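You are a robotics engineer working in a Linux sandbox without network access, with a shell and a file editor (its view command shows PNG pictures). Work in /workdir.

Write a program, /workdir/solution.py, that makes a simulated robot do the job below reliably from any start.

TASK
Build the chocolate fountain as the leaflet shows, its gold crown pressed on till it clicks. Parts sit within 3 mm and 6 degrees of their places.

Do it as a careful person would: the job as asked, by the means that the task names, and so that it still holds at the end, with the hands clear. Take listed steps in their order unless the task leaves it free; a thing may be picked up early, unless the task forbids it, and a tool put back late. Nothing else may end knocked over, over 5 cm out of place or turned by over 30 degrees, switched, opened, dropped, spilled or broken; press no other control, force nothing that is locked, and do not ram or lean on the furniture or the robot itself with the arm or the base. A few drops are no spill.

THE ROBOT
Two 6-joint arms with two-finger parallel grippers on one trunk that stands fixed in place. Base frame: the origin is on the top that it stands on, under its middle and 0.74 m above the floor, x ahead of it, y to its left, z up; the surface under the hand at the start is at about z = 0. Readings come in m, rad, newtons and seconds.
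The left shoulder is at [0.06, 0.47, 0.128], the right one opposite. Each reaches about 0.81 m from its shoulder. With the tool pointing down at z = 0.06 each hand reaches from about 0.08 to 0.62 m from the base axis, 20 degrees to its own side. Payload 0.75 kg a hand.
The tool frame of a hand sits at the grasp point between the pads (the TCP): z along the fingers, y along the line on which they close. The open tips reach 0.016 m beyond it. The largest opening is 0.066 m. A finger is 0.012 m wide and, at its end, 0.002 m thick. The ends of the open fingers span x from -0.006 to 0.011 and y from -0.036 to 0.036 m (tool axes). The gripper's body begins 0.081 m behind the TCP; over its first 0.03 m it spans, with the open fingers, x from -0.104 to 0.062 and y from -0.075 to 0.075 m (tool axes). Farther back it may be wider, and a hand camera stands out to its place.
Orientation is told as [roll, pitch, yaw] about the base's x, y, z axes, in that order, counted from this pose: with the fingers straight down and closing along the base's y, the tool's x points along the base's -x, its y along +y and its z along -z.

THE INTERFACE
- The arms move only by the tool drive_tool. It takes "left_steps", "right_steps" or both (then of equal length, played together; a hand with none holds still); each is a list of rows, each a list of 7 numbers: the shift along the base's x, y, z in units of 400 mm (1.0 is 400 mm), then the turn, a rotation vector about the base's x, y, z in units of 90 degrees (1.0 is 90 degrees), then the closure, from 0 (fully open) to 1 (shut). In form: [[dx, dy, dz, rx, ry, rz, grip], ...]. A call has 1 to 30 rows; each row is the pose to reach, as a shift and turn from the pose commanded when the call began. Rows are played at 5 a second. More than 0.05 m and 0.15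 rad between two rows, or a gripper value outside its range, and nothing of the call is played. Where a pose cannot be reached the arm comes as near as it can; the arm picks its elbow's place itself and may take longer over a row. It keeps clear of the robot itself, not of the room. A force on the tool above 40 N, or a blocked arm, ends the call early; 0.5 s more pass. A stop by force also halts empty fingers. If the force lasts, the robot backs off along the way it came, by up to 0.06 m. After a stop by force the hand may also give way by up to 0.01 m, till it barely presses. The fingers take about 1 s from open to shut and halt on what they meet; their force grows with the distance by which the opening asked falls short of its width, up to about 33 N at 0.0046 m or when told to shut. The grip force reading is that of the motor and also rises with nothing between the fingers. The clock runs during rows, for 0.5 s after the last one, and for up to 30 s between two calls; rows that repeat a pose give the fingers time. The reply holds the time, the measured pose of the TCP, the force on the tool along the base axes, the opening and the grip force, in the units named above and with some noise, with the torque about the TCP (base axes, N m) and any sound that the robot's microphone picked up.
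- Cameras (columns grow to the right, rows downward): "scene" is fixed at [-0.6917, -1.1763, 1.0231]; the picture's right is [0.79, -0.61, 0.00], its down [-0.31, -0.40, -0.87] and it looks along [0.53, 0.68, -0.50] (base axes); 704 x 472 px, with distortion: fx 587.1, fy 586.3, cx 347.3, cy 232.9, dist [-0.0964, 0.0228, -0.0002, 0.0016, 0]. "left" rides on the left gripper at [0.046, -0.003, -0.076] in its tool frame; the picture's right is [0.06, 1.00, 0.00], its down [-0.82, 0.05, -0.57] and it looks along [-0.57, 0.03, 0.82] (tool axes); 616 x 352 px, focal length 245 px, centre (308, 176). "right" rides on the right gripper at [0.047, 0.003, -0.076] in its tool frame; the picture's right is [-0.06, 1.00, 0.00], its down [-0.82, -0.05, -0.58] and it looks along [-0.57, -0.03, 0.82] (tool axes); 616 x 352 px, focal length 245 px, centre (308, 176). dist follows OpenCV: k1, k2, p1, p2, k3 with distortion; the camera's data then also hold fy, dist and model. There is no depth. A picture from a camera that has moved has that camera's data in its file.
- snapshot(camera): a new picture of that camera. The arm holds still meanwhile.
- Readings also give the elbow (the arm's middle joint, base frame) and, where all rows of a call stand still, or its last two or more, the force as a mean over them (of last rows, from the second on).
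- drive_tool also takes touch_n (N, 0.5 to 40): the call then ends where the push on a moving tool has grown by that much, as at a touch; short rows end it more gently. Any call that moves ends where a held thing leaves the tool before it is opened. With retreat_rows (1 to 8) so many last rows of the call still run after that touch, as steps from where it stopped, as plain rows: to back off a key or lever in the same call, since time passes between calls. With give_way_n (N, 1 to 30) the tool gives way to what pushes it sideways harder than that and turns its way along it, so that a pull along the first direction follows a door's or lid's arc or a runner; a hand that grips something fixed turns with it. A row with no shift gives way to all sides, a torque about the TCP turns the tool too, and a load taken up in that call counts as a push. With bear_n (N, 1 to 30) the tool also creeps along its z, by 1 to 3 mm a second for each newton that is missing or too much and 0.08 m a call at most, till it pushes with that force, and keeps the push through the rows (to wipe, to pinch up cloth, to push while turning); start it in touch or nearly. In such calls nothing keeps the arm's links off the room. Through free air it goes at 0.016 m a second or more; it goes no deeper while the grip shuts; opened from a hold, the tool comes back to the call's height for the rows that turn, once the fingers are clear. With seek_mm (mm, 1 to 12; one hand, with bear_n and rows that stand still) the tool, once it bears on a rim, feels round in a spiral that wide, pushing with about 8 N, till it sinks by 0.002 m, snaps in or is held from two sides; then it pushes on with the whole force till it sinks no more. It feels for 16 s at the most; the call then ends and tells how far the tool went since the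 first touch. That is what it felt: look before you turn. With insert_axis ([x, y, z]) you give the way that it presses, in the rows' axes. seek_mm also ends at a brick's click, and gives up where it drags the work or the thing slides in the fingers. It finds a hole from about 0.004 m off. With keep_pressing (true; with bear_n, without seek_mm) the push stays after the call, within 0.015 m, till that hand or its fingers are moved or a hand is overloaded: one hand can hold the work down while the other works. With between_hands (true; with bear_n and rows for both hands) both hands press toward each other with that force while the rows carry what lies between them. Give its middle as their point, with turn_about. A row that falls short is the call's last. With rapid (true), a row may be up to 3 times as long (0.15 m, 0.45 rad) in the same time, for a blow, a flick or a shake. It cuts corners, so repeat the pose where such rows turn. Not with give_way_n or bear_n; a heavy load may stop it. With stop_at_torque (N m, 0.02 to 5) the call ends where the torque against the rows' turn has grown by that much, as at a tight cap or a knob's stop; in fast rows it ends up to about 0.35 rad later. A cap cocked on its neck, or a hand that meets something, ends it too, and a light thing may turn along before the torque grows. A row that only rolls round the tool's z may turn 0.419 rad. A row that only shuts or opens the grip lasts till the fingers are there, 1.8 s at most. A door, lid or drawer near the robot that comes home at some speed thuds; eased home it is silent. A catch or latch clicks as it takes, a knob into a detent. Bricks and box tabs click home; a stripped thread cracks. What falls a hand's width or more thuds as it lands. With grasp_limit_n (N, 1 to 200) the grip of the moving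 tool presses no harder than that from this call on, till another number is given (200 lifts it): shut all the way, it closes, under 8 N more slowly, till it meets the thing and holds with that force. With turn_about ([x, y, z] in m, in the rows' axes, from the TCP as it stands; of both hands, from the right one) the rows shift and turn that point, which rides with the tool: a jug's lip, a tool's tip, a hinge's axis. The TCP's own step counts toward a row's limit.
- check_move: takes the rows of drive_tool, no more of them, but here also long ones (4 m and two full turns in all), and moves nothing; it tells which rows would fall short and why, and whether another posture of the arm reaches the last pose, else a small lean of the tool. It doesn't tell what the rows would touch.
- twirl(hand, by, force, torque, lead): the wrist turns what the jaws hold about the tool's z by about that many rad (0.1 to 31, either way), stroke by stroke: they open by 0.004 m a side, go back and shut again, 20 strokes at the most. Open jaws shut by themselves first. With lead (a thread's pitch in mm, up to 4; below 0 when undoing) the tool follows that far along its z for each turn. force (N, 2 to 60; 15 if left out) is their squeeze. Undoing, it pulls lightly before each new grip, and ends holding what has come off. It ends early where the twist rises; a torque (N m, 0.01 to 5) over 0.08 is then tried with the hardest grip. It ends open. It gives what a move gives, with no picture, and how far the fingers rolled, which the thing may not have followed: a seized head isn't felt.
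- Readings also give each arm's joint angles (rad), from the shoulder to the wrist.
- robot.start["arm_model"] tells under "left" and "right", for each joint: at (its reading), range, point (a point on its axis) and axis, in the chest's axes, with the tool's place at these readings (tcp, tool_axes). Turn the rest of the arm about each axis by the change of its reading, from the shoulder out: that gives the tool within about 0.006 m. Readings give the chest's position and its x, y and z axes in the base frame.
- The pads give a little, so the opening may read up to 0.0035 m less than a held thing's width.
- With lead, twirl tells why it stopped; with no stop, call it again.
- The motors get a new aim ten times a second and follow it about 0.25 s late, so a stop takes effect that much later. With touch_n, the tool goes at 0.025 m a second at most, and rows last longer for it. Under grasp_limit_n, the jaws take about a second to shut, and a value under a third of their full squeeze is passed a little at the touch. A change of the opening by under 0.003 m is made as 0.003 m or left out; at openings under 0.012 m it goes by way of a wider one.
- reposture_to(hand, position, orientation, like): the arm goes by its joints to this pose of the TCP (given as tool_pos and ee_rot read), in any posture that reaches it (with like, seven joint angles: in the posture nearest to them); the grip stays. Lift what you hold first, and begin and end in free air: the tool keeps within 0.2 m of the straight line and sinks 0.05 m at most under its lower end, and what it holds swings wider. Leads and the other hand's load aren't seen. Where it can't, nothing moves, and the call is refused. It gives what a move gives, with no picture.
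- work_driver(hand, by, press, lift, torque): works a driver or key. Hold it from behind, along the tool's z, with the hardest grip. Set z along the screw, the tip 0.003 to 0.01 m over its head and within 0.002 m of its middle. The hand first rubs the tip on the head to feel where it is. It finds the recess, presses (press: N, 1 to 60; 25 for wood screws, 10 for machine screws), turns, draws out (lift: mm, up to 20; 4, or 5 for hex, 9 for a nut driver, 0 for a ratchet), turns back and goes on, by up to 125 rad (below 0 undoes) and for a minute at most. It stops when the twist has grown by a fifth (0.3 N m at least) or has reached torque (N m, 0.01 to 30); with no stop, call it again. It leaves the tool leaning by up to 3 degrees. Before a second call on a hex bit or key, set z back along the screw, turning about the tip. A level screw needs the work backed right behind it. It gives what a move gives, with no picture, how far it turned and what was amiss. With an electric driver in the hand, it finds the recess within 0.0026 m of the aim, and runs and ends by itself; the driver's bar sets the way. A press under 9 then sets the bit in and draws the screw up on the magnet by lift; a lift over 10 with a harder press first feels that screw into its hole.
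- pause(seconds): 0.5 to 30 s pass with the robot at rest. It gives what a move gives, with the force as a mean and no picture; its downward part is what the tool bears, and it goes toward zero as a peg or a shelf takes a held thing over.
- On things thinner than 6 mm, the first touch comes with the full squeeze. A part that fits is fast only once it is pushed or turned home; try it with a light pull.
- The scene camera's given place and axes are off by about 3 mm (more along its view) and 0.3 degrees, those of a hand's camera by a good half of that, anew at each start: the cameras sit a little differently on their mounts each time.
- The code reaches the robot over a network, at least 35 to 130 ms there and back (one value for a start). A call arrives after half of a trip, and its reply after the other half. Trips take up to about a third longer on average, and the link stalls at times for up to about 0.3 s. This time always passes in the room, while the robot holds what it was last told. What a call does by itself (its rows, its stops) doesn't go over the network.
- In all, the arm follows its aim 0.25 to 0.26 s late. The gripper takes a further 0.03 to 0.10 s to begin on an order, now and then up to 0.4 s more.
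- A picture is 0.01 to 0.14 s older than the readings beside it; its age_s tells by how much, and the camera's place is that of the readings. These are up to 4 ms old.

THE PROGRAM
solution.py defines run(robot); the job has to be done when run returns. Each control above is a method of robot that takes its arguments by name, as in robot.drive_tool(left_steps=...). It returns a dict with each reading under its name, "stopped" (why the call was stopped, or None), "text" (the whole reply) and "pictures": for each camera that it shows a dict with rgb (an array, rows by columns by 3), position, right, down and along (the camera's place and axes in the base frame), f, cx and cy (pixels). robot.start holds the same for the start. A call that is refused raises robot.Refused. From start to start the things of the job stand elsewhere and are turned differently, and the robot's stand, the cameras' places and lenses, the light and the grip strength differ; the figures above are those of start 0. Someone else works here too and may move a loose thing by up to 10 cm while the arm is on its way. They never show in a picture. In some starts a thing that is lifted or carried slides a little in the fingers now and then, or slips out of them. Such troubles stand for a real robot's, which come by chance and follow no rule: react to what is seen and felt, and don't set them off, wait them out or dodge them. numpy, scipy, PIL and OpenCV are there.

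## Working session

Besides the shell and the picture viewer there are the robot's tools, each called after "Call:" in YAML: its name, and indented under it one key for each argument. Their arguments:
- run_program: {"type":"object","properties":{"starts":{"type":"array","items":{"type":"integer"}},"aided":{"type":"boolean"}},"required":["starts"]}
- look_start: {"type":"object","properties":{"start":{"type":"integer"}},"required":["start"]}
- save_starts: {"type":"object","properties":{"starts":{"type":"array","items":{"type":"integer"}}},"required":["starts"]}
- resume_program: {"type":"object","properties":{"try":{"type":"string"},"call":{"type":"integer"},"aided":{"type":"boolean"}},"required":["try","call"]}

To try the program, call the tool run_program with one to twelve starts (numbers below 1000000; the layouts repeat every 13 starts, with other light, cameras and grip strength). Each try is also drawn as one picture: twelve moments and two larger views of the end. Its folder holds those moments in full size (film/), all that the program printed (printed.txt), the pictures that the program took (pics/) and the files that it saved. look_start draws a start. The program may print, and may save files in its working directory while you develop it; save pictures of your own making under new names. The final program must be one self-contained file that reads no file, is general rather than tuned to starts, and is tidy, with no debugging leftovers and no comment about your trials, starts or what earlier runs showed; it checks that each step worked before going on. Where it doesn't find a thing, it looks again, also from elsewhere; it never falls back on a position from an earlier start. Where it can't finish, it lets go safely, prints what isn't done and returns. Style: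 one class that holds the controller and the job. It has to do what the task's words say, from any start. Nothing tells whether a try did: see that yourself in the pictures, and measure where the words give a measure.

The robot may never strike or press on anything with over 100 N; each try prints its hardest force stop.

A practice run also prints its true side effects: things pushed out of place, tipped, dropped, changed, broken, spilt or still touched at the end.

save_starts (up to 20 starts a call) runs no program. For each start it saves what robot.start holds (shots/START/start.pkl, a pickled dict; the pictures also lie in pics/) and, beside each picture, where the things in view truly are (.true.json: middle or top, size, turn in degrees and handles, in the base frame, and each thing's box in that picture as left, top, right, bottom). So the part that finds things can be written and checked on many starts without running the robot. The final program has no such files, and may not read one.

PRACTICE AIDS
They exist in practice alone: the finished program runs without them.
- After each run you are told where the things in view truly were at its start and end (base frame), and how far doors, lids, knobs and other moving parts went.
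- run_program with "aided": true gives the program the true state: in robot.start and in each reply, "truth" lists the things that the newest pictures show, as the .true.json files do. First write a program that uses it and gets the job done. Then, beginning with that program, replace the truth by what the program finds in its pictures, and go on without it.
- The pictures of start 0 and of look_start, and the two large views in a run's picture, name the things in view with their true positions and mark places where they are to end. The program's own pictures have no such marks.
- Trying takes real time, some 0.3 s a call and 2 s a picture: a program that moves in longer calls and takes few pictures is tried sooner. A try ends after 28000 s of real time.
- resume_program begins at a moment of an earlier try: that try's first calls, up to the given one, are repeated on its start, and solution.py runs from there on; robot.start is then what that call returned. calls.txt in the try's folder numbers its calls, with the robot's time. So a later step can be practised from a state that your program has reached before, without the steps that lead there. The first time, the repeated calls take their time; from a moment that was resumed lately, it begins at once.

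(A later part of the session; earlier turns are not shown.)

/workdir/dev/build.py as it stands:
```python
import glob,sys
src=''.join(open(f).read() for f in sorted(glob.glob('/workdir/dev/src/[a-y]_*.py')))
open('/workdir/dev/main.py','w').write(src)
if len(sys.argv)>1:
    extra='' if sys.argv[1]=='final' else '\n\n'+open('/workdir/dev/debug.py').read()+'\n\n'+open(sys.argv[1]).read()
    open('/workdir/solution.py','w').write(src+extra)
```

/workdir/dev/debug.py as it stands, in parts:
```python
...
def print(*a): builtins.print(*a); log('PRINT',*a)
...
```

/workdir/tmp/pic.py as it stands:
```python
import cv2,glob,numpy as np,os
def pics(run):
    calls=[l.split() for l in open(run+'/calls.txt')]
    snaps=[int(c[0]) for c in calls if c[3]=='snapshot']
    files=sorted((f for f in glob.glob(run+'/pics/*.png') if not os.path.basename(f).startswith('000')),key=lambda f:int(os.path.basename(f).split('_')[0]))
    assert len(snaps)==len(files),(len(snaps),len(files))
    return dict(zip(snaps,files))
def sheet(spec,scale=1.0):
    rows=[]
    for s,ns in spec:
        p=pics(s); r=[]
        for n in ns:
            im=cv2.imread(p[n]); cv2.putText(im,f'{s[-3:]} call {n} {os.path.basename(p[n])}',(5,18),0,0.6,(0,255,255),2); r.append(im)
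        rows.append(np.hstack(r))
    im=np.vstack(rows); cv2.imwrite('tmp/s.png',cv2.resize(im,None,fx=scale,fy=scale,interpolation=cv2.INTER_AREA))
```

```bash
cd /workdir && n=$(grep -n PRINT runs/051_start219/log.txt | head -1 | cut -d: -f1); sed -n "$((n-75)),$((n+45))p" runs/051_start219/log.txt | cut -c1-190
```

```text
  drive 400 right cmd [-0.2  0.2 -2.8] [-0.  0.  0.] got [ 0.2 -0.4 -4.9] [-0.6  0.2  0. ] gap 52.8 F [-4.4 -4.2  0.7]  | h 39.3 aside -0.43 0.96 turn [ 0.2 -0. ]
    fit 401 right large tier+0 n0 sc 0.65 sur 0.0 [-0.   0.  -0.1] [ 0.1 -0.  -0. ]
    fit 401 right large tier+0 n0 sc 0.65 sur 0.3 [ 0.1  0.  -0.1] [ 0.  -0.8  0. ]
    fit 402 left base+0 n0 sc 0.69 sur 0.2 [ 0.  -0.1 -0.1] [-0.   0.   0.1]
    fit 402 left column+0 n0 sc 0.60 sur 0.4 [-0.  -0.1  0. ] [-0.1 -0.   0.1]
    fit 402 left large tier+0 n0 sc 0.55 sur 1.4 [ 0.2 -0.4 -0. ] [0.2 0.  0.1]
  OBS 402 | h 39.1 aside -0.37 0.91 turn [ 0.2 -0.1]
  drive 403 right cmd [-0.2  0.5 -1.2] [ 0. -0.  0.] got [-0.2 -0.3 -0.9] [-0.1  0.2  0.1] gap 52.8 F [-4.7 -4.2 -0.1]  | h 38.2 aside -0.11 1.26 turn [ 0.3 -0.2]
  drive 404 right cmd [-0.1  0.8 -1. ] [ 0. -0.  0.] got [ 0.5  0.7 -2.4] [-0.2  0.1 -0.1] gap 52.8 F [-6.5 -7.  -0.5]  | h 35.8 aside -0.56 0.66 turn [ 0.5 -0.4]
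    fit 405 right large tier+0 n0 sc 0.64 sur 0.2 [-0.1  0.1 -0.1] [-0.   0.1 -0. ]
    fit 405 right large tier+0 n0 sc 0.64 sur 0.4 [ 0.1  0.1 -0.1] [-0.1 -0.9  0. ]
    fit 406 left base+0 n0 sc 0.68 sur 0.3 [ 0.1 -0.1  0.1] [-0.  0.  0.]
    fit 406 left column+0 n0 sc 0.63 sur 0.2 [ 0.  -0.1  0.1] [0.2 0.  0. ]
    fit 406 left large tier+0 n0 sc 0.56 sur 0.6 [0.1 0.2 0.2] [0.1 0.  0. ]
  OBS 406 | h 36.0 aside -0.65 0.68 turn [ 0.4 -0.4]
  drive 407 right cmd [-0.2  0.2 -6. ] [0. 0. 0.] got [ 1.1  1.4 -1.3] [ 0.4 -0.3  0. ] gap 52.8 F [3.  1.2 6. ]  | h 34.7 aside -1.84 -0.92 turn [ 0.1 -0.1]
    fit 408 right large tier+0 n0 sc 0.61 sur 0.0 [ 0. -0. -0.] [ 0.  0. -0.]
    fit 408 right large tier+0 n0 sc 0.60 sur 0.0 [ 0. -0. -0.] [ 0.  0. -0.]
    fit 409 left base+0 n0 sc 0.71 sur 0.2 [-0.   0.   0.2] [ 0.1  0.  -0. ]
    fit 409 left column+0 n0 sc 0.64 sur 0.6 [ 0.   0.  -0.1] [ 0.3  0.  -0. ]
    fit 409 left large tier+0 n0 sc 0.54 sur 0.6 [0.  0.1 0.1] [ 0.3 -0.  -0.1]
  OBS 409 | h 34.8 aside -1.83 -0.89 turn [ 0.1 -0.1]
  drive 410 right cmd [-2.7 -1.3 -3. ] [0. 0. 0.] got [ 0.1 -0.1 -1.2] [ 0.9  0.6 -1.1] gap 52.8 F [11.   9.  10.2]  | h 33.6 aside -1.64 -1.14 turn [-0.8 -0.7]
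    fit 411 right large tier+0 n0 sc 0.51 sur 9.3 [ 0.1  0.8 -0.2] [ 1.5 -0.8  0.4]
    fit 411 right large tier+0 n0 sc 0.63 sur 1.2 [ 0.1  0.8 -0.5] [ 2.1 -0.1  0.5]
    fit 412 left base+0 n0 sc 0.68 sur 0.2 [ 0.1 -0.   0.1] [-0.  0. -0.]
    fit 412 left column+0 n0 sc 0.63 sur 0.3 [ 0.  -0.1 -0.3] [0.1 0.  0. ]
    fit 412 left large tier+0 n0 sc 0.51 sur 0.6 [0.2 0.2 0. ] [ 0.2 -0.   0.1]
  OBS 412 | h 34.2 aside -1.49 -0.69 turn [ 1.1 -1.6]
   ! 413 drive_tool stopped in row 3 (right hand): it sank and bears again, or is held from two sides; the commanded pose is now the measured one ['the right tool went since the first touch:
  drive 413 right cmd [0. 0. 0.] [0. 0. 0.] got [-0.2 -0.6 -9. ] [ 0.1  0.  -0. ] gap 52.8 F [-4.4 -4.8 -3.2] SEEK | h 25.2 aside -1.27 -0.16 turn [ 1.  -1.6]
    fit 414 right large tier+0 n0 sc 0.08 sur 8.7 [-0. -1. -0.] [ 1.1 -0.1 -0.2]
    fit 414 right large tier+0 n0 sc 0.50 sur 6.4 [ 0.5  2.6 -1. ] [ 7.  -1.6  1. ]
    fit 414 right large tier+0 n0 sc 0.08 sur 8.7 [-0. -1. -0.] [ 1.1 -0.1 -0.2]
    fit 414 right large tier+0 n0 sc 0.50 sur 6.4 [ 0.5  2.6 -1. ] [ 7.  -1.6  1. ]
    fit 414 right large tier+0 n0 sc 0.49 sur 9.8 [ 0.8 10.4 -1.4] [ 7.1 -1.4  1. ]
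    fit 414 right large tier+0 n0 sc 0.09 sur 15.2 [ 1.6 15.6  1.3] [ 4.4 -0.3 -0.7]
    fit 414 right large tier+0 n0 sc 0.02 sur 12.6 [ 0.9 13.1  2.1] [-13.3   0.1   0.3]
    fit 414 right large tier+0 n0 sc 0.04 sur 3.5 [ 0.1  2.5 -4.3] [-7.6  0.5  0.4]
    fit 414 right large tier+0 n0 sc 0.05 sur 1.9 [0.1 5.6 0.8] [-6.2  0.1 -0.1]
    fit 414 right large tier+0 n0 sc 0.09 sur 6.4 [-0.1 -1.2 -8.2] [14.7 -0.7 -0.3]
    fit 414 right large tier+0 n0 sc 0.11 sur 7.3 [-0.   3.6 -5.4] [16.2 -0.9 -0.9]
    fit 414 right large tier+0 n0 sc 0.50 sur 6.4 [0.7 3.9 2.9] [-6.9 -0.8  1.5]
    fit 414 right large tier+0 n0 sc 0.16 sur 4.3 [ 0.9 -1.4  4.7] [ 2.5 -1.8  0.7]
    fit 415 left base+0 n0 sc 0.67 sur 5.5 [-0.4 -0.6  0.7] [ 0.1 -0.   0. ]
    fit 415 left column+0 n0 sc 0.64 sur 3.8 [-0.3 -0.4  0.6] [ 0.2 -0.1  0.1]
    fit 415 left large tier+0 n0 sc 0.57 sur 4.2 [ 0.6 -0.7  0.2] [ 0.4 -0.2 -0. ]
  OBS 415 | h 26.4 aside -0.68 0.74 turn [ 7.8 -3.8]
  drive 416 right cmd [ -0.  -0. -12.] [0. 0. 0.] got [ 1.2  1.  -1.8] [ 0.8 -0.8  0. ] gap 52.8 F [4.  2.8 5.5]  | h 24.6 aside -2.15 -0.51 turn [ 7. -3.]
    fit 417 right large tier+0 n0 sc 0.55 sur 0.5 [ 0.   0.1 -0.3] [-0.2  0.  -0. ]
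    fit 417 right large tier+0 n0 sc 0.54 sur 0.0 [ 0.   0.1 -0.3] [-0.2 -0.  -0. ]
    fit 417 right large tier+0 n0 sc 0.55 sur 0.5 [ 0.   0.1 -0.3] [-0.2  0.  -0. ]
    fit 417 right large tier+0 n0 sc 0.54 sur 0.0 [ 0.   0.1 -0.3] [-0.2 -0.  -0. ]
    fit 417 right large tier+0 n0 sc 0.53 sur 2.8 [ 0.3  8.1 -0.5] [-0.2  0.4  0. ]
    fit 417 right large tier+0 n0 sc 0.54 sur 11.0 [ 0.9 16.2 -1.1] [-0.3 -0.1 -0.1]
    fit 417 right large tier+0 n0 sc 0.08 sur 16.3 [ 1.1 16.   6. ] [-14.1   1.    0.9]
    fit 417 right large tier+0 n0 sc 0.01 sur 1.1 [0.3 4.9 0.1] [ 0.9 -0.1  0.1]
    fit 417 right large tier+0 n0 sc 0.01 sur 2.5 [0.4 3.4 5.2] [-9.2  0.5  0.4]
    fit 417 right large tier+0 n0 sc 0.07 sur 7.9 [-0.6 -2.4 -8.7] [15.5  0.1 -0.2]
    fit 417 right large tier+0 n0 sc 0.52 sur 6.1 [-0.2  3.8 -5.4] [13.8 -0.6 -0.1]
    fit 417 right large tier+0 n0 sc 0.50 sur 6.8 [-0.5 -0.3  2.9] [-14.1   2.4   0.7]
    fit 417 right large tier+0 n0 sc 0.21 sur 4.6 [-0.1 -6.1  6.5] [-1.7  1.2  0.3]
    fit 418 left base+0 n0 sc 0.56 sur 11.2 [0.4 0.6 0.5] [-0.3 -0.  -0.4]
    fit 418 left column+0 n0 sc 0.52 sur 10.7 [ 0.6  0.4 -2.3] [ 0.4  0.1 -0.1]
    fit 418 left large tier+0 n0 sc 0.55 sur 5.5 [-0.1 -0.6 -0.5] [ 0.4 -0.2  0.1]
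  OBS 418 | h 24.2 aside -1.81 -0.21 turn [ 6.9 -3.1]
  drive 419 right cmd [0. 0. 0.] [0. 0. 0.] got [-0.7 -0.3 -0.9] [-0.1  0.1 -0. ] gap 66.1 F [0.9 0.  0.3]  
  drive 420 right cmd [ -7.2 -55.4  42.2] [0. 0. 0.] got [ -3.4 -51.9  27.9] [-1.   0.7  0. ] gap 66.1 F [ 9.6 10.8  0.5]  
  drive 421 right cmd [-3.8 -3.5 14.3] [ 0. -0. -0.] got [-5.8 -5.3 11.1] [-0.3  0.4  0.2] gap 66.1 F [ 3.4  5.8 -4.7]  
    fit 422 left base+0 n0 sc 0.65 sur 5.1 [-0.5  0.2  0.8] [ 0.1 -0.  -0. ]
    fit 422 left large tier+0 n0 sc 0.04 sur 37.3 [-4.3 -2.3 -2.7] [-0.  -0.2  0.9]
    fit 422 left large tier+0 n0 sc 0.34 sur 18.9 [  1.3 -21.4   4.8] [1.5 1.3 7. ]
    fit 423 right base+0 n0 sc 0.64 sur 5.7 [-1.2 -1.   0.1] [ 0.  -0.1  0.2]
    fit 423 right large tier+0 n0 sc 0.17 sur 12.6 [-0.5 -4.1 -0.6] [-1.2  0.1 -0.9]
    fit 423 right large tier+0 n0 sc 0.28 sur 9.4 [  1.2 -16.7   1.4] [ 3.9 -0.3 -2.1]
PRINT Trouble with the large tier: the large tier is not on its seat
RECOVER 423 large tier
  drive 425 left cmd [0. 0. 0.] [0. 0. 0.] got [ 0.  0. -0.] [-0.   0.   0.2] gap 66.1 F [ 0.5 -4.6  3.7]  
  drive 426 right cmd [0. 0. 0.] [0. 0. 0.] got [0.2 0.1 0.4] [0. 0. 0.] gap 66.1 F [ 3.4  3.6 -4.4]  
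    fit 435 left base+0 n0 sc 0.57 sur 4.7 [0.5 0.6 1.3] [0.3 0.1 0. ]
    fit 438 left base+0 n0 sc 0.62 sur 3.1 [-0.1  0.7  0.8] [ 0.2 -0.  -0. ]
    fit 444 left base+0 n0 sc 0.53 sur 3.8 [ 0.8 -0.1 -0.2] [ 0.5  0.1 -0.1]
    guess large tier on base 3 views 4 poses -> True [368.5   1.1 112. ] yaw 0
    fit 435 left large tier+0 n0 sc 0.58 sur 0.4 [ 0.6  0.6 -1.4] [ 0.6 -0.  -0.2]
    fit 438 left large tier+0 n0 sc 0.57 sur 2.0 [-0.1  0.3 -0.2] [-0.9 -0.2 -0.3]
    fit 444 left large tier+0 n0 sc 0.57 sur 1.5 [ 0.4 -0.8 -0.7] [ 0.1 -0.1 -0.4]
MARK added large tier call 444 t=700.4
   ! 445 check_move None ['every row is in reach']
PLAN medium tier right tilt 46 yaw -97 w 50 direct True q [ 24.4  23.7 109.7 -38.2  78.5 140.6]
  drive 446 right cmd [0. 0. 0.] [0. 0. 0.] got [-0.1 -0.1  0.1] [ 0. -0.  0.] gap 66.1 F [3.6 1.4 3. ]  
    fit 452 right medium tier+0 n0 sc 0.80 sur 0.8 [-0.7  0.2 -1.4] [-0.3 -0.2 -0.1]
    fit 452 right medium tier+0 n0 sc 0.80 sur 0.5 [-0.7  0.2 -1.5] [-0.3 -0.1 -0.1]
    fit 455 right medium tier+0 n0 sc 0.67 sur 0.8 [ 0.2  0.6 -1. ] [ 0.1 -0.  -0.2]
    fit 455 right medium tier+0 n0 sc 0.67 sur 0.7 [ 0.2  0.6 -1. ] [ 0.1 -0.  -0.2]
  drive 456 right cmd [-1.6 -0.4 -5.8] [-1.2  1.  -0.1] got [-2.7 -0.4 -6. ] [-1.3  1.  -0.1] gap 66.1 F [-0.2 -1.3  1.9]  
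    fit 457 right medium tier+0 n0 sc 0.69 sur 0.8 [ 0.1  0.4 -0.4] [ 0.2 -0.  -0.2]
    fit 457 right medium tier+0 n0 sc 0.69 sur 0.6 [ 0.1  0.4 -0.4] [ 0.2 -0.  -0.2]
  drive 458 right cmd [ -3.1 -32.  -30.9] [ 0. -0.  0.] got [ -3.8 -29.9 -29.1] [-0.2  0.1  0. ] gap 66.1 F [3.5 2.4 4.8]  
    fit 459 right medium tier+0 n0 sc 0.71 sur 0.9 [ 0.2  0.4 -0.6] [ 0.1 -0.  -0.2]
    fit 459 right medium tier+0 n0 sc 0.72 sur 0.8 [ 0.2  0.4 -0.6] [ 0.1 -0.  -0.2]
  drive 460 right cmd [ -1.7 -21.2 -20.3] [ 0. -0.  0.] got [ -1.5 -21.8 -20.5] [-0.1 -0.2 -0.2] gap 66.1 F [3.  2.5 4.5]  
    fit 461 right medium tier+0 n0 sc 0.71 sur 1.1 [ 0.1  0.4 -0.2] [-0.1 -0.  -0.1]
    fit 461 right medium tier+0 n0 sc 0.71 sur 1.0 [ 0.1  0.4 -0.2] [-0.1 -0.  -0.1]
  drive 462 right cmd [-1.1 -6.5 -6.4] [0. 0. 0.] got [-1.3 -6.5 -5.8] [-0.  -0.  -0.1] gap 66.1 F [2.9 2.4 4.2]  
  drive 463 right cmd [-0.2 -3.6 -4. ] [0. 0. 0.] got [-0.3 -4.1 -4.1] [-0. -0.  0.] gap 66.1 F [3.3 2.4 4.1]  
  drive 464 right cmd [-0.2 -1.7 -2. ] [0. 0. 0.] got [ 0.6 -1.1 -2. ] [-0. -0. -0.] gap 66.1 F [2.2 2.1 5.2]  
  drive 465 right cmd [0. 0. 0.] [0. 0. 0.] got [ 0.8 -0.9  0.1] [-0.3 -0.   0.3] gap 47.9 F [5.1 3.6 8.1]  
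    fit 466 right medium tier+0 n0 sc 0.66 sur 2.4 [ 1.9 -0.1 -0.2] [-0.3  0.5 -0.1]
    fit 466 right medium tier+0 n0 sc 0.66 sur 2.2 [ 1.9 -0.1 -0.2] [-0.3  0.6 -0.2]
  drive 467 right cmd [ 0.  -0.  60.3] [0. 0. 0.] got [-4.8 -1.8 46.1] [-0.5  2.  -0.3] gap 47.9 F [-0.6 -1.  -8.1]  
  drive 468 right cmd [ 4.8  1.8 14.2] [ 0.5 -2.   0.3] got [ 4.7  1.9 13.3] [ 0.7 -1.5  0.3] gap 47.9 F [-1.6 -1.4 -7.8]  
    fit 469 right medium tier+0 n0 sc 0.59 sur 0.1 [ 0.   0.1 -0.1] [-0.1  0.   0.1]
    fit 469 right medium tier+0 n0 sc 0.59 sur 0.0 [ 0.   0.1 -0.1] [-0.1 -0.   0.1]
MARK picked medium tier call 469 t=728.0
    fit 475 right medium tier+0 n0 sc 0.57 sur 0.8 [-0.  -0.3  0. ] [ 0.5 -0.2  0.1]
    fit 475 right medium tier+0 n0 sc 0.58 sur 0.0 [-0.  -0.3  0. ] [ 0.5 -0.   0. ]
    fit 479 right medium tier+0 n0 sc 0.56 sur 0.0 [-0. -0.  0.] [ 0.1 -0.   0. ]
    fit 479 right medium tier+0 n0 sc 0.58 sur 0.0 [ 0. -0. -0.] [ 0.1 -0.1  0.1]
    fit 480 left base+0 n0 sc 0.58 sur 5.7 [0.9 0.4 1.3] [ 0.3  0.  -0. ]
    fit 480 left column+0 n0 sc 0.78 sur 1.9 [ 0.2 -0.2  1.1] [0.5 0.1 0.1]
    fit 480 left medium tier+0 n0 sc 0.50 sur 2.3 [-0.4  0.6 -0.4] [-0.6  0.   0.1]
```

```bash
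cd /workdir && python3 dev/build.py final && python3 dev/lint.py && python3 -c "import solution" && cp solution.py dev/final_v6.py && rm -rf dev/src_v6 && cp -r dev/src dev/src_v6 && diff dev/final_v5.py solution.py; grep -n -E "truth|open\(|pickle|Debug" solution.py; ls runs | sed 's/.*start//' | sort -n | uniq | tail -3
```

```text
undefined set()
unused top {'run'}
unknown attr set() unused {'build', '__init__'}
long [] lines 1785
1067c1067,1070
<         """Goes through free air to a posture, in hops so short that the arm keeps to the route."""
---
>         """Goes through free air to a posture, in hops so short that the arm keeps to the route.
> 
>         The arm creeps on for a moment after a hop, so it is read again once it is at rest.
>         """
1072a1076
>         self.check(self.robot.pause(seconds=0.5))
231
232
233
```

Call:
run_program:
  starts: [234,235,236,237,238,239,240,241,242,243,244,245]
  aided: false

```text
start 234: the program ran to its end; ended at 993 s after 849 calls; force stops 0; side effects: none; picture: runs/052_start234/film.png
truly, at the start (base frame, m): fountain basin middle [0.345, 0.249, 0.018], turned -85.0 degrees; auger middle [0.189, 0.402, 0.093], turned -88.0 degrees; fountain column middle [0.132, 0.208, 0.078], turned 180.0 degrees; large fountain tier middle [0.279, -0.175, 0.017], turned -81.0 degrees; medium fountain tier middle [0.271, -0.334, 0.016], turned 89.0 degrees; small fountain tier middle [0.485, -0.17, 0.014], turned -71.0 degrees; auger guide middle [0.483, -0.284, 0.017], turned -136.0 degrees; fountain crown middle [0.2, 0.016, 0.013], turned 160.0 degrees; fountain base middle [0.375, 0.0, 0.058], turned -90.0 degrees; fountain leaflet middle [0.56, 0.327, 0.133], turned -91.0 degrees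; auger holder middle [0.189, 0.402, 0.017], turned -88.0 degrees
truly, at the end (base frame, m): fountain basin middle [0.375, 0.001, 0.088], turned -137.0 degrees; fountain column middle [0.375, 0.001, 0.152], turned -107.0 degrees; large fountain tier middle [0.376, 0.001, 0.129], turned -154.0 degrees; medium fountain tier middle [0.375, 0.001, 0.166], turned -2.0 degrees; small fountain tier middle [0.376, 0.001, 0.199], turned -80.0 degrees; auger guide middle [0.375, 0.001, 0.243], turned 169.0 degrees; fountain crown middle [0.375, 0.001, 0.232], turned 156.0 degrees; auger holder middle [0.187, 0.402, 0.017], turned -88.0 degrees; rose bush middle [0.265, 0.61, 0.033], turned -90.0 degrees; rose bush middle [0.33, 0.61, 0.033], turned -90.0 degrees; fountain leaflet middle [0.56, 0.327, 0.133], turned -91.0 degrees; podium middle [0.405, 0.61, 0.023], turned -90.0 degrees; parts holder middle [0.338, 0.67, 0.009], turned -90.0 degrees; blue racehorse middle [0.26, 0.715, 0.038], turned -90.0 degrees; purple racehorse middle [0.31, 0.715, 0.038], turned -90.0 degrees; red racehorse middle [0.36, 0.715, 0.038], turned -90.0 degrees
Trouble with the medium tier: the medium tier has slipped
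The fountain is built and its crown has clicked.

start 235: the program ran to its end; ended at 778 s after 763 calls; force stops 0; side effects: none; picture: runs/052_start235/film.png
truly, at the start (base frame, m): fountain basin middle [0.217, 0.223, 0.018], turned -105.0 degrees; auger middle [0.219, 0.389, 0.093], turned -93.0 degrees; fountain column middle [0.409, 0.449, 0.078], turned 158.0 degrees; large fountain tier middle [0.234, -0.208, 0.017], turned 36.0 degrees; medium fountain tier middle [0.312, -0.419, 0.016], turned 34.0 degrees; small fountain tier middle [0.451, -0.156, 0.014], turned -176.0 degrees; auger guide middle [0.475, -0.484, 0.017], turned -7.0 degrees; fountain crown middle [0.485, -0.307, 0.013], turned -177.0 degrees; fountain base middle [0.375, 0.0, 0.058], turned -90.0 degrees; fountain leaflet middle [0.624, 0.157, 0.133], turned -92.0 degrees; auger holder middle [0.219, 0.389, 0.017], turned -93.0 degrees
truly, at the end (base frame, m): fountain basin middle [0.375, 0.0, 0.088], turned -144.0 degrees; fountain column middle [0.375, -0.001, 0.152], turned 53.0 degrees; large fountain tier middle [0.374, -0.001, 0.129], turned -36.0 degrees; medium fountain tier middle [0.375, 0.0, 0.166], turned -2.0 degrees; small fountain tier middle [0.375, 0.0, 0.199], turned 129.0 degrees; auger guide middle [0.374, -0.001, 0.243], turned 142.0 degrees; fountain crown middle [0.375, -0.001, 0.232], turned 136.0 degrees; auger holder middle [0.216, 0.388, 0.017], turned -93.0 degrees; rose bush middle [0.265, 0.61, 0.033], turned -90.0 degrees; rose bush middle [0.33, 0.61, 0.033], turned -90.0 degrees; podium middle [0.405, 0.61, 0.023], turned -90.0 degrees; parts holder middle [0.338, 0.67, 0.009], turned -90.0 degrees; blue racehorse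 middle [0.26, 0.715, 0.038], turned -90.0 degrees; purple racehorse middle [0.31, 0.715, 0.038], turned -90.0 degrees; red racehorse middle [0.36, 0.715, 0.038], turned -90.0 degrees
The fountain is built and its crown has clicked.

start 236: the program ran to its end; ended at 813 s after 783 calls; force stops 0; side effects: none; picture: runs/052_start236/film.png
truly, at the start (base frame, m): fountain basin middle [0.17, 0.083, 0.018], turned 175.0 degrees; auger middle [0.175, 0.282, 0.093], turned -86.0 degrees; fountain column middle [0.358, 0.35, 0.078], turned -17.0 degrees; large fountain tier middle [0.246, -0.38, 0.017], turned -91.0 degrees; medium fountain tier middle [0.489, -0.548, 0.016], turned -26.0 degrees; small fountain tier middle [0.448, -0.329, 0.014], turned 140.0 degrees; auger guide middle [0.622, -0.156, 0.017], turned -85.0 degrees; fountain crown middle [0.154, -0.142, 0.013], turned -48.0 degrees; fountain base middle [0.375, -0.1, 0.058], turned -90.0 degrees; fountain leaflet middle [0.56, 0.221, 0.133], turned -90.0 degrees; auger holder middle [0.175, 0.282, 0.017], turned -86.0 degrees
truly, at the end (base frame, m): fountain basin middle [0.375, -0.1, 0.088], turned 147.0 degrees; fountain column middle [0.375, -0.1, 0.152], turned -117.0 degrees; large fountain tier middle [0.375, -0.1, 0.129], turned -29.0 degrees; medium fountain tier middle [0.376, -0.1, 0.166], turned 80.0 degrees; small fountain tier middle [0.375, -0.1, 0.199], turned -157.0 degrees; auger guide middle [0.375, -0.099, 0.243], turned -64.0 degrees; fountain crown middle [0.375, -0.1, 0.232], turned -19.0 degrees; rose bush middle [0.265, 0.51, 0.033], turned -90.0 degrees; rose bush middle [0.33, 0.51, 0.033], turned -90.0 degrees; podium middle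 [0.405, 0.51, 0.023], turned -90.0 degrees; auger holder middle [0.171, 0.283, 0.017], turned -86.0 degrees; blue racehorse middle [0.26, 0.615, 0.038], turned -90.0 degrees; purple racehorse middle [0.31, 0.615, 0.038], turned -90.0 degrees; parts holder middle [0.338, 0.57, 0.009], turned -90.0 degrees; red racehorse middle [0.36, 0.615, 0.038], turned -90.0 degrees; yellow racehorse middle [0.41, 0.615, 0.038], turned -90.0 degrees
The fountain is built and its crown has clicked.

start 237: the program ran to its end; ended at 838 s after 829 calls; force stops 0; side effects: none; picture: runs/052_start237/film.png
truly, at the start (base frame, m): fountain basin middle [0.292, 0.222, 0.018], turned 93.0 degrees; auger middle [0.123, 0.263, 0.093], turned -81.0 degrees; fountain column middle [0.375, 0.506, 0.078], turned -112.0 degrees; large fountain tier middle [0.229, -0.192, 0.017], turned -88.0 degrees; medium fountain tier middle [0.22, -0.38, 0.016], turned 48.0 degrees; small fountain tier middle [0.387, -0.178, 0.014], turned 56.0 degrees; auger guide middle [0.517, -0.28, 0.017], turned -113.0 degrees; fountain crown middle [0.481, -0.403, 0.013], turned 120.0 degrees; fountain base middle [0.275, 0.0, 0.058], turned -90.0 degrees; fountain leaflet middle [0.533, 0.239, 0.133], turned -88.0 degrees; auger holder middle [0.123, 0.263, 0.017], turned -81.0 degrees
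truly, at the end (base frame, m): fountain basin middle [0.275, 0.0, 0.088], turned 114.0 degrees; fountain column middle [0.275, 0.0, 0.152], turned 127.0 degrees; large fountain tier middle [0.275, 0.0, 0.129], turned -166.0 degrees; medium fountain tier middle [0.275, 0.0, 0.166], turned 20.0 degrees; small fountain tier middle [0.275, 0.0, 0.199], turned 36.0 degrees; auger guide middle [0.275, 0.0, 0.243], turned -105.0 degrees; fountain crown middle [0.275, 0.0, 0.232], turned 140.0 degrees; rose bush middle [0.23, 0.61, 0.033], turned -90.0 degrees; podium middle [0.305, 0.61, 0.023], turned -90.0 degrees; rose bush middle [0.165, 0.61, 0.033], turned -90.0 degrees; auger holder middle [0.122, 0.267, 0.017], turned -81.0 degrees; fountain leaflet middle [0.533, 0.239, 0.133], turned -88.0 degrees; parts holder middle [0.238, 0.67, 0.009], turned -90.0 degrees; red racehorse middle [0.26, 0.715, 0.038], turned -90.0 degrees; yellow racehorse middle [0.31, 0.715, 0.038], turned -90.0 degrees; purple racehorse middle [0.21, 0.715, 0.038], turned -90.0 degrees
Trouble with the medium tier: the fingers do not get round the medium tier
The fountain is built and its crown has clicked.

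start 238: the program ran to its end; ended at 807 s after 799 calls; force stops 0; side effects: none; picture: runs/052_start238/film.png
truly, at the start (base frame, m): fountain basin middle [0.224, 0.26, 0.018], turned 179.0 degrees; auger middle [0.294, 0.444, 0.093], turned -119.0 degrees; fountain column middle [0.377, 0.276, 0.078], turned -116.0 degrees; large fountain tier middle [0.151, -0.063, 0.017], turned -97.0 degrees; medium fountain tier middle [0.14, -0.235, 0.016], turned -153.0 degrees; small fountain tier middle [0.513, -0.079, 0.014], turned 97.0 degrees; auger guide middle [0.275, -0.481, 0.017], turned -113.0 degrees; fountain crown middle [0.306, -0.161, 0.013], turned 135.0 degrees; fountain base middle [0.325, 0.05, 0.058], turned -90.0 degrees; fountain leaflet middle [0.561, 0.253, 0.133], turned -92.0 degrees; auger holder middle [0.294, 0.444, 0.017], turned -119.0 degrees
truly, at the end (base frame, m): fountain basin middle [0.325, 0.049, 0.088], turned 135.0 degrees; fountain column middle [0.325, 0.049, 0.152], turned -95.0 degrees; large fountain tier middle [0.325, 0.049, 0.129], turned -166.0 degrees; medium fountain tier middle [0.326, 0.049, 0.166], turned -81.0 degrees; small fountain tier middle [0.325, 0.049, 0.199], turned 79.0 degrees; auger guide middle [0.325, 0.048, 0.243], turned 20.0 degrees; fountain crown middle [0.325, 0.049, 0.232], turned 51.0 degrees; auger holder middle [0.293, 0.444, 0.017], turned -119.0 degrees; fountain leaflet middle [0.561, 0.253, 0.133], turned -92.0 degrees; rose bush middle [0.28, 0.66, 0.033], turned -90.0 degrees; rose bush middle [0.215, 0.66, 0.033], turned -90.0 degrees; podium middle [0.355, 0.66, 0.023], turned -90.0 degrees; fountain base middle [0.325, 0.05, 0.058], turned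 -90.0 degrees
The fountain is built and its crown has clicked.

start 239: the program ran to its end; ended at 932 s after 837 calls; force stops 0; side effects: none; picture: runs/052_start239/film.png
truly, at the start (base frame, m): fountain basin middle [0.387, 0.178, 0.018], turned 179.0 degrees; auger middle [0.325, 0.356, 0.093], turned -112.0 degrees; fountain column middle [0.194, 0.11, 0.078], turned -81.0 degrees; large fountain tier middle [0.272, -0.233, 0.017], turned 173.0 degrees; medium fountain tier middle [0.222, -0.468, 0.016], turned -167.0 degrees; small fountain tier middle [0.48, -0.401, 0.014], turned -2.0 degrees; auger guide middle [0.573, -0.125, 0.017], turned 109.0 degrees; fountain crown middle [0.443, -0.206, 0.013], turned 51.0 degrees; fountain base middle [0.375, -0.05, 0.058], turned -90.0 degrees; fountain leaflet middle [0.631, 0.173, 0.133], turned -91.0 degrees; auger holder middle [0.325, 0.356, 0.017], turned -112.0 degrees
truly, at the end (base frame, m): fountain basin middle [0.375, -0.049, 0.088], turned 121.0 degrees; fountain column middle [0.375, -0.05, 0.152], turned -107.0 degrees; large fountain tier middle [0.375, -0.05, 0.129], turned 98.0 degrees; medium fountain tier middle [0.375, -0.05, 0.166], turned 140.0 degrees; small fountain tier middle [0.375, -0.05, 0.199], turned 8.0 degrees; auger guide middle [0.375, -0.05, 0.243], turned 100.0 degrees; fountain crown middle [0.375, -0.05, 0.232], turned 30.0 degrees; auger holder middle [0.32, 0.356, 0.017], turned -112.0 degrees; rose bush middle [0.265, 0.56, 0.033], turned -90.0 degrees; rose bush middle [0.33, 0.56, 0.033], turned -90.0 degrees; podium middle [0.405, 0.56, 0.023], turned -90.0 degrees; blue racehorse middle [0.26, 0.665, 0.038], turned -90.0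 degrees; purple racehorse middle [0.31, 0.665, 0.038], turned -90.0 degrees; parts holder middle [0.338, 0.62, 0.009], turned -90.0 degrees; red racehorse middle [0.36, 0.665, 0.038], turned -90.0 degrees; yellow racehorse middle [0.41, 0.665, 0.038], turned -90.0 degrees
Trouble with the medium tier: the medium tier has slipped
Trouble with the small tier: the small tier has slipped
The fountain is built and its crown has clicked.

start 240: the program ran to its end; ended at 757 s after 772 calls; force stops 0; side effects: none; picture: runs/052_start240/film.png
truly, at the start (base frame, m): fountain basin middle [0.169, 0.098, 0.018], turned -79.0 degrees; auger middle [0.205, 0.294, 0.093], turned -123.0 degrees; fountain column middle [0.383, 0.339, 0.078], turned -41.0 degrees; large fountain tier middle [0.095, -0.179, 0.017], turned 82.0 degrees; medium fountain tier middle [0.41, -0.536, 0.016], turned 57.0 degrees; small fountain tier middle [0.449, -0.268, 0.014], turned 173.0 degrees; auger guide middle [0.236, -0.332, 0.017], turned 177.0 degrees; fountain crown middle [0.5, -0.39, 0.013], turned 6.0 degrees; fountain base middle [0.375, -0.1, 0.058], turned -90.0 degrees; fountain leaflet middle [0.594, 0.055, 0.133], turned -93.0 degrees; auger holder middle [0.205, 0.294, 0.017], turned -123.0 degrees
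truly, at the end (base frame, m): fountain basin middle [0.374, -0.1, 0.088], turned -106.0 degrees; fountain column middle [0.374, -0.099, 0.152], turned -134.0 degrees; large fountain tier middle [0.374, -0.099, 0.129], turned 101.0 degrees; medium fountain tier middle [0.374, -0.1, 0.166], turned -179.0 degrees; small fountain tier middle [0.374, -0.1, 0.199], turned 163.0 degrees; auger guide middle [0.374, -0.099, 0.243], turned -116.0 degrees; fountain crown middle [0.374, -0.099, 0.232], turned 83.0 degrees; rose bush middle [0.265, 0.51, 0.033], turned -90.0 degrees; rose bush middle [0.33, 0.51, 0.033], turned -90.0 degrees; auger holder middle [0.201, 0.295, 0.017], turned -123.0 degrees; podium middle [0.405, 0.51, 0.023], turned -90.0 degrees; blue racehorse middle [0.26, 0.615, 0.038], turned -90.0 degrees; purple racehorse middle [0.31, 0.615, 0.038], turned -90.0 degrees; parts holder middle [0.338, 0.57, 0.009], turned -90.0 degrees; red racehorse middle [0.36, 0.615, 0.038], turned -90.0 degrees; yellow racehorse middle [0.41, 0.615, 0.038], turned -90.0 degrees
The fountain is built and its crown has clicked.

start 241: the program ran to its end; ended at 827 s after 779 calls; force stops 0; side effects: none; picture: runs/052_start241/film.png
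truly, at the start (base frame, m): fountain basin middle [0.312, 0.203, 0.018], turned -6.0 degrees; auger middle [0.236, 0.399, 0.093], turned -60.0 degrees; fountain column middle [0.388, 0.398, 0.078], turned 93.0 degrees; large fountain tier middle [0.288, -0.178, 0.017], turned 93.0 degrees; medium fountain tier middle [0.106, -0.274, 0.016], turned -49.0 degrees; small fountain tier middle [0.553, -0.232, 0.014], turned -13.0 degrees; auger guide middle [0.572, -0.362, 0.017], turned 146.0 degrees; fountain crown middle [0.438, -0.204, 0.013], turned -161.0 degrees; fountain base middle [0.375, 0.0, 0.058], turned -90.0 degrees; fountain leaflet middle [0.606, 0.107, 0.133], turned -90.0 degrees; auger holder middle [0.236, 0.399, 0.017], turned -60.0 degrees
truly, at the end (base frame, m): fountain basin middle [0.374, 0.0, 0.088], turned -54.0 degrees; fountain column middle [0.374, 0.001, 0.152], turned -8.0 degrees; large fountain tier middle [0.374, 0.001, 0.129], turned 20.0 degrees; medium fountain tier middle [0.374, 0.001, 0.166], turned -156.0 degrees; small fountain tier middle [0.374, 0.001, 0.199], turned -15.0 degrees; auger guide middle [0.374, 0.0, 0.243], turned -102.0 degrees; fountain crown middle [0.374, 0.001, 0.232], turned 138.0 degrees; auger holder middle [0.234, 0.398, 0.017], turned -60.0 degrees; rose bush middle [0.265, 0.61, 0.033], turned -90.0 degrees; rose bush middle [0.33, 0.61, 0.033], turned -90.0 degrees; podium middle [0.405, 0.61, 0.023], turned -90.0 degrees; parts holder middle [0.338, 0.67, 0.009], turned -90.0 degrees; blue racehorse middle [0.26, 0.715, 0.038], turned -90.0 degrees; purple racehorse middle [0.31, 0.715, 0.038], turned -90.0 degrees; red racehorse middle [0.36, 0.715, 0.038], turned -90.0 degrees
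The fountain is built and its crown has clicked.

start 242: the program ran to its end; ended at 923 s after 776 calls; force stops 0; side effects: none; picture: runs/052_start242/film.png
truly, at the start (base frame, m): fountain basin middle [0.242, 0.292, 0.018], turned -74.0 degrees; auger middle [0.341, 0.49, 0.093], turned -101.0 degrees; fountain column middle [0.412, 0.324, 0.078], turned 123.0 degrees; large fountain tier middle [0.192, -0.18, 0.017], turned 177.0 degrees; medium fountain tier middle [0.293, -0.391, 0.016], turned -43.0 degrees; small fountain tier middle [0.507, -0.103, 0.014], turned -141.0 degrees; auger guide middle [0.347, -0.12, 0.017], turned -127.0 degrees; fountain crown middle [0.533, -0.28, 0.013], turned 76.0 degrees; fountain base middle [0.325, 0.05, 0.058], turned -90.0 degrees; fountain leaflet middle [0.577, 0.23, 0.133], turned -92.0 degrees; auger holder middle [0.341, 0.49, 0.017], turned -101.0 degrees
truly, at the end (base frame, m): fountain basin middle [0.326, 0.05, 0.088], turned -46.0 degrees; fountain column middle [0.326, 0.05, 0.152], turned 137.0 degrees; large fountain tier middle [0.326, 0.05, 0.129], turned 103.0 degrees; medium fountain tier middle [0.326, 0.05, 0.166], turned -82.0 degrees; small fountain tier middle [0.326, 0.05, 0.199], turned -162.0 degrees; auger guide middle [0.326, 0.05, 0.243], turned 163.0 degrees; fountain crown middle [0.326, 0.05, 0.232], turned 42.0 degrees; auger holder middle [0.34, 0.489, 0.017], turned -102.0 degrees; rose bush middle [0.28, 0.66, 0.033], turned -90.0 degrees; rose bush middle [0.215, 0.66, 0.033], turned -90.0 degrees; podium middle [0.355, 0.66, 0.023], turned -90.0 degrees; fountain leaflet middle [0.577, 0.23, 0.133], turned -92.0 degrees
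The fountain is built and its crown has clicked.

start 243: the program ran to its end; ended at 878 s after 819 calls; force stops 0; side effects: none; picture: runs/052_start243/film.png
truly, at the start (base frame, m): fountain basin middle [0.364, 0.268, 0.018], turned -76.0 degrees; auger middle [0.307, 0.472, 0.093], turned -58.0 degrees; fountain column middle [0.459, 0.474, 0.078], turned -132.0 degrees; large fountain tier middle [0.336, -0.17, 0.017], turned -85.0 degrees; medium fountain tier middle [0.285, -0.377, 0.016], turned -146.0 degrees; small fountain tier middle [0.548, -0.163, 0.014], turned 91.0 degrees; auger guide middle [0.489, -0.289, 0.017], turned -47.0 degrees; fountain crown middle [0.528, -0.013, 0.013], turned -176.0 degrees; fountain base middle [0.375, 0.05, 0.058], turned -90.0 degrees; fountain leaflet middle [0.616, 0.269, 0.133], turned -89.0 degrees; auger holder middle [0.307, 0.472, 0.017], turned -58.0 degrees
truly, at the end (base frame, m): fountain basin middle [0.375, 0.049, 0.088], turned -136.0 degrees; fountain column middle [0.375, 0.049, 0.152], turned 116.0 degrees; large fountain tier middle [0.375, 0.049, 0.129], turned -9.0 degrees; medium fountain tier middle [0.375, 0.049, 0.166], turned -57.0 degrees; small fountain tier middle [0.375, 0.049, 0.199], turned 166.0 degrees; auger guide middle [0.375, 0.048, 0.243], turned 67.0 degrees; fountain crown middle [0.375, 0.049, 0.232], turned 170.0 degrees; auger holder middle [0.303, 0.472, 0.017], turned -57.0 degrees; rose bush middle [0.265, 0.66, 0.033], turned -90.0 degrees; fountain leaflet middle [0.616, 0.269, 0.133], turned -89.0 degrees
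Trouble with the medium tier: the medium tier has slipped
The fountain is built and its crown has clicked.

start 244: the program ran to its end; ended at 938 s after 770 calls; force stops 0; side effects: none; picture: runs/052_start244/film.png
truly, at the start (base frame, m): fountain basin middle [0.359, 0.203, 0.018], turned 78.0 degrees; auger middle [0.257, 0.406, 0.093], turned -91.0 degrees; fountain column middle [0.388, 0.39, 0.078], turned -84.0 degrees; large fountain tier middle [0.179, -0.115, 0.017], turned -48.0 degrees; medium fountain tier middle [0.218, -0.321, 0.016], turned 30.0 degrees; small fountain tier middle [0.399, -0.215, 0.014], turned 3.0 degrees; auger guide middle [0.323, -0.501, 0.017], turned 93.0 degrees; fountain crown middle [0.544, -0.377, 0.013], turned -30.0 degrees; fountain base middle [0.375, 0.0, 0.058], turned -90.0 degrees; fountain leaflet middle [0.627, 0.219, 0.133], turned -88.0 degrees; auger holder middle [0.257, 0.406, 0.017], turned -91.0 degrees
truly, at the end (base frame, m): fountain basin middle [0.374, 0.0, 0.088], turned 24.0 degrees; fountain column middle [0.375, 0.0, 0.152], turned 176.0 degrees; large fountain tier middle [0.374, 0.001, 0.129], turned -120.0 degrees; medium fountain tier middle [0.374, 0.0, 0.166], turned 109.0 degrees; small fountain tier middle [0.375, 0.0, 0.199], turned -54.0 degrees; auger guide middle [0.374, 0.0, 0.243], turned -136.0 degrees; fountain crown middle [0.375, 0.0, 0.232], turned 87.0 degrees; auger holder middle [0.253, 0.406, 0.017], turned -91.0 degrees; rose bush middle [0.265, 0.61, 0.033], turned -90.0 degrees; rose bush middle [0.33, 0.61, 0.033], turned -90.0 degrees; podium middle [0.405, 0.61, 0.023], turned -90.0 degrees; parts holder middle [0.338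, 0.67, 0.009], turned -90.0 degrees; blue racehorse middle [0.26, 0.715, 0.038], turned -90.0 degrees; purple racehorse middle [0.31, 0.715, 0.038], turned -90.0 degrees; red racehorse middle [0.36, 0.715, 0.038], turned -90.0 degrees
The fountain is built and its crown has clicked.

start 245: the program ran to its end; ended at 1059 s after 841 calls; force stops 0; side effects: none; picture: runs/052_start245/film.png
truly, at the start (base frame, m): fountain basin middle [0.355, 0.214, 0.018], turned -169.0 degrees; auger middle [0.211, 0.394, 0.093], turned -109.0 degrees; fountain column middle [0.421, 0.372, 0.078], turned -99.0 degrees; large fountain tier middle [0.371, -0.245, 0.017], turned -85.0 degrees; medium fountain tier middle [0.399, -0.457, 0.016], turned 7.0 degrees; small fountain tier middle [0.573, -0.225, 0.014], turned -158.0 degrees; auger guide middle [0.134, -0.223, 0.017], turned -58.0 degrees; fountain crown middle [0.529, -0.105, 0.013], turned -172.0 degrees; fountain base middle [0.375, 0.0, 0.058], turned -90.0 degrees; fountain leaflet middle [0.617, 0.227, 0.133], turned -94.0 degrees; auger holder middle [0.211, 0.394, 0.017], turned -109.0 degrees
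truly, at the end (base frame, m): fountain basin middle [0.375, 0.001, 0.088], turned -155.0 degrees; fountain column middle [0.375, 0.0, 0.152], turned 171.0 degrees; large fountain tier middle [0.375, 0.0, 0.129], turned -138.0 degrees; medium fountain tier middle [0.375, 0.0, 0.166], turned 149.0 degrees; small fountain tier middle [0.375, 0.001, 0.199], turned -90.0 degrees; auger guide middle [0.375, 0.0, 0.243], turned -7.0 degrees; fountain crown middle [0.375, 0.0, 0.232], turned 165.0 degrees; auger holder middle [0.208, 0.393, 0.017], turned -109.0 degrees; rose bush middle [0.265, 0.61, 0.033], turned -90.0 degrees; rose bush middle [0.33, 0.61, 0.033], turned -90.0 degrees; podium middle [0.405, 0.61, 0.023], turned -90.0 degrees; parts holder middle [0.338, 0.67, 0.009], turned -90.0 degrees; blue racehorse middle [0.26, 0.715, 0.038], turned -90.0 degrees; purple racehorse middle [0.31, 0.715, 0.038], turned -90.0 degrees; red racehorse middle [0.36, 0.715, 0.038], turned -90.0 degrees
Trouble with the basin: the basin has slipped
The fountain is built and its crown has clicked.
```

```bash
cd /workdir && python3 - <<'E'
import glob
for s in (234,237,239,243,245):
    C=[l.split() for l in open(f'runs/052_start{s}/calls.txt')]
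    k=[c[3] for c in C]
    idx=[i for i in range(1,len(k)-2) if k[i]=='pause' and k[i+1]=='drive_tool' and k[i+2]=='drive_tool' and (k[i-1]!='reposture_to' or True)]
    for i in idx:
        print(s,C[i][0],C[i][1],' '.join(f'{c[0]}:{c[3][:4]}' for c in C[i-9:i+14]))
E
```

```text
234 450 560.3 441:driv 442:driv 443:driv 444:driv 445:snap 446:driv 447:snap 448:repo 449:repo 450:paus 451:driv 452:driv 453:repo 454:paus 455:repo 456:repo 457:repo 458:repo 459:paus 460:snap 461:repo 462:paus 463:snap
234 839 983.1 830:snap 831:snap 832:driv 833:snap 834:snap 835:driv 836:driv 837:snap 838:snap 839:paus 840:driv 841:driv 842:repo 843:repo 844:paus 845:repo 846:repo 847:paus
237 456 484.3 447:driv 448:driv 449:driv 450:driv 451:driv 452:driv 453:driv 454:driv 455:driv 456:paus 457:driv 458:driv 459:driv 460:repo 461:paus 462:repo 463:repo 464:paus 465:snap 466:repo 467:repo 468:paus 469:snap
237 821 827.1 812:snap 813:snap 814:driv 815:snap 816:snap 817:driv 818:driv 819:snap 820:snap 821:paus 822:driv 823:driv 824:repo 825:repo 826:paus 827:repo 828:repo 829:paus
239 450 516.9 441:snap 442:driv 443:snap 444:driv 445:driv 446:driv 447:driv 448:snap 449:driv 450:paus 451:driv 452:driv 453:repo 454:paus 455:repo 456:repo 457:paus 458:snap 459:repo 460:repo 461:paus 462:snap 463:repo
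239 567 653.8 558:driv 559:snap 560:driv 561:driv 562:driv 563:driv 564:snap 565:driv 566:driv 567:paus 568:driv 569:driv 570:repo 571:paus 572:repo 573:paus 574:snap 575:repo 576:paus 577:snap 578:repo 579:repo 580:paus
239 830 921.8 821:snap 822:snap 823:driv 824:snap 825:snap 826:driv 827:driv 828:snap 829:snap 830:paus 831:driv 832:driv 833:repo 834:repo 835:paus 836:repo 837:paus
243 455 521.4 446:snap 447:driv 448:snap 449:driv 450:driv 451:driv 452:driv 453:snap 454:driv 455:paus 456:driv 457:driv 458:repo 459:paus 460:repo 461:repo 462:paus 463:snap 464:repo 465:repo 466:paus 467:snap 468:repo
243 811 867.6 802:snap 803:snap 804:driv 805:snap 806:snap 807:driv 808:driv 809:snap 810:snap 811:paus 812:driv 813:driv 814:repo 815:repo 816:paus 817:repo 818:repo 819:paus
245 132 190.3 123:driv 124:driv 125:driv 126:driv 127:snap 128:driv 129:driv 130:snap 131:repo 132:paus 133:driv 134:driv 135:repo 136:paus 137:repo 138:paus 139:snap 140:repo 141:paus 142:snap 143:repo 144:repo 145:paus
245 833 1048.2 824:snap 825:snap 826:driv 827:snap 828:snap 829:driv 830:driv 831:snap 832:snap 833:paus 834:driv 835:driv 836:repo 837:repo 838:paus 839:repo 840:repo 841:paus
```

```bash
cd /workdir && python3 - <<'E'
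import sys; sys.path.insert(0,'tmp')
from pic import *
R='runs/052_start'
spec=[]
for s,n in ((234,450),(237,456),(239,450),(239,567),(243,455),(245,132)):
    k=sorted(pics(R+str(s))); b=[x for x in k if x<n]; a=[x for x in k if x>n]
    spec.append((R+str(s),(b[-2],b[-1],a[0],a[1])))
sheet(spec,0.72)
E
```

```text
(no output)
```

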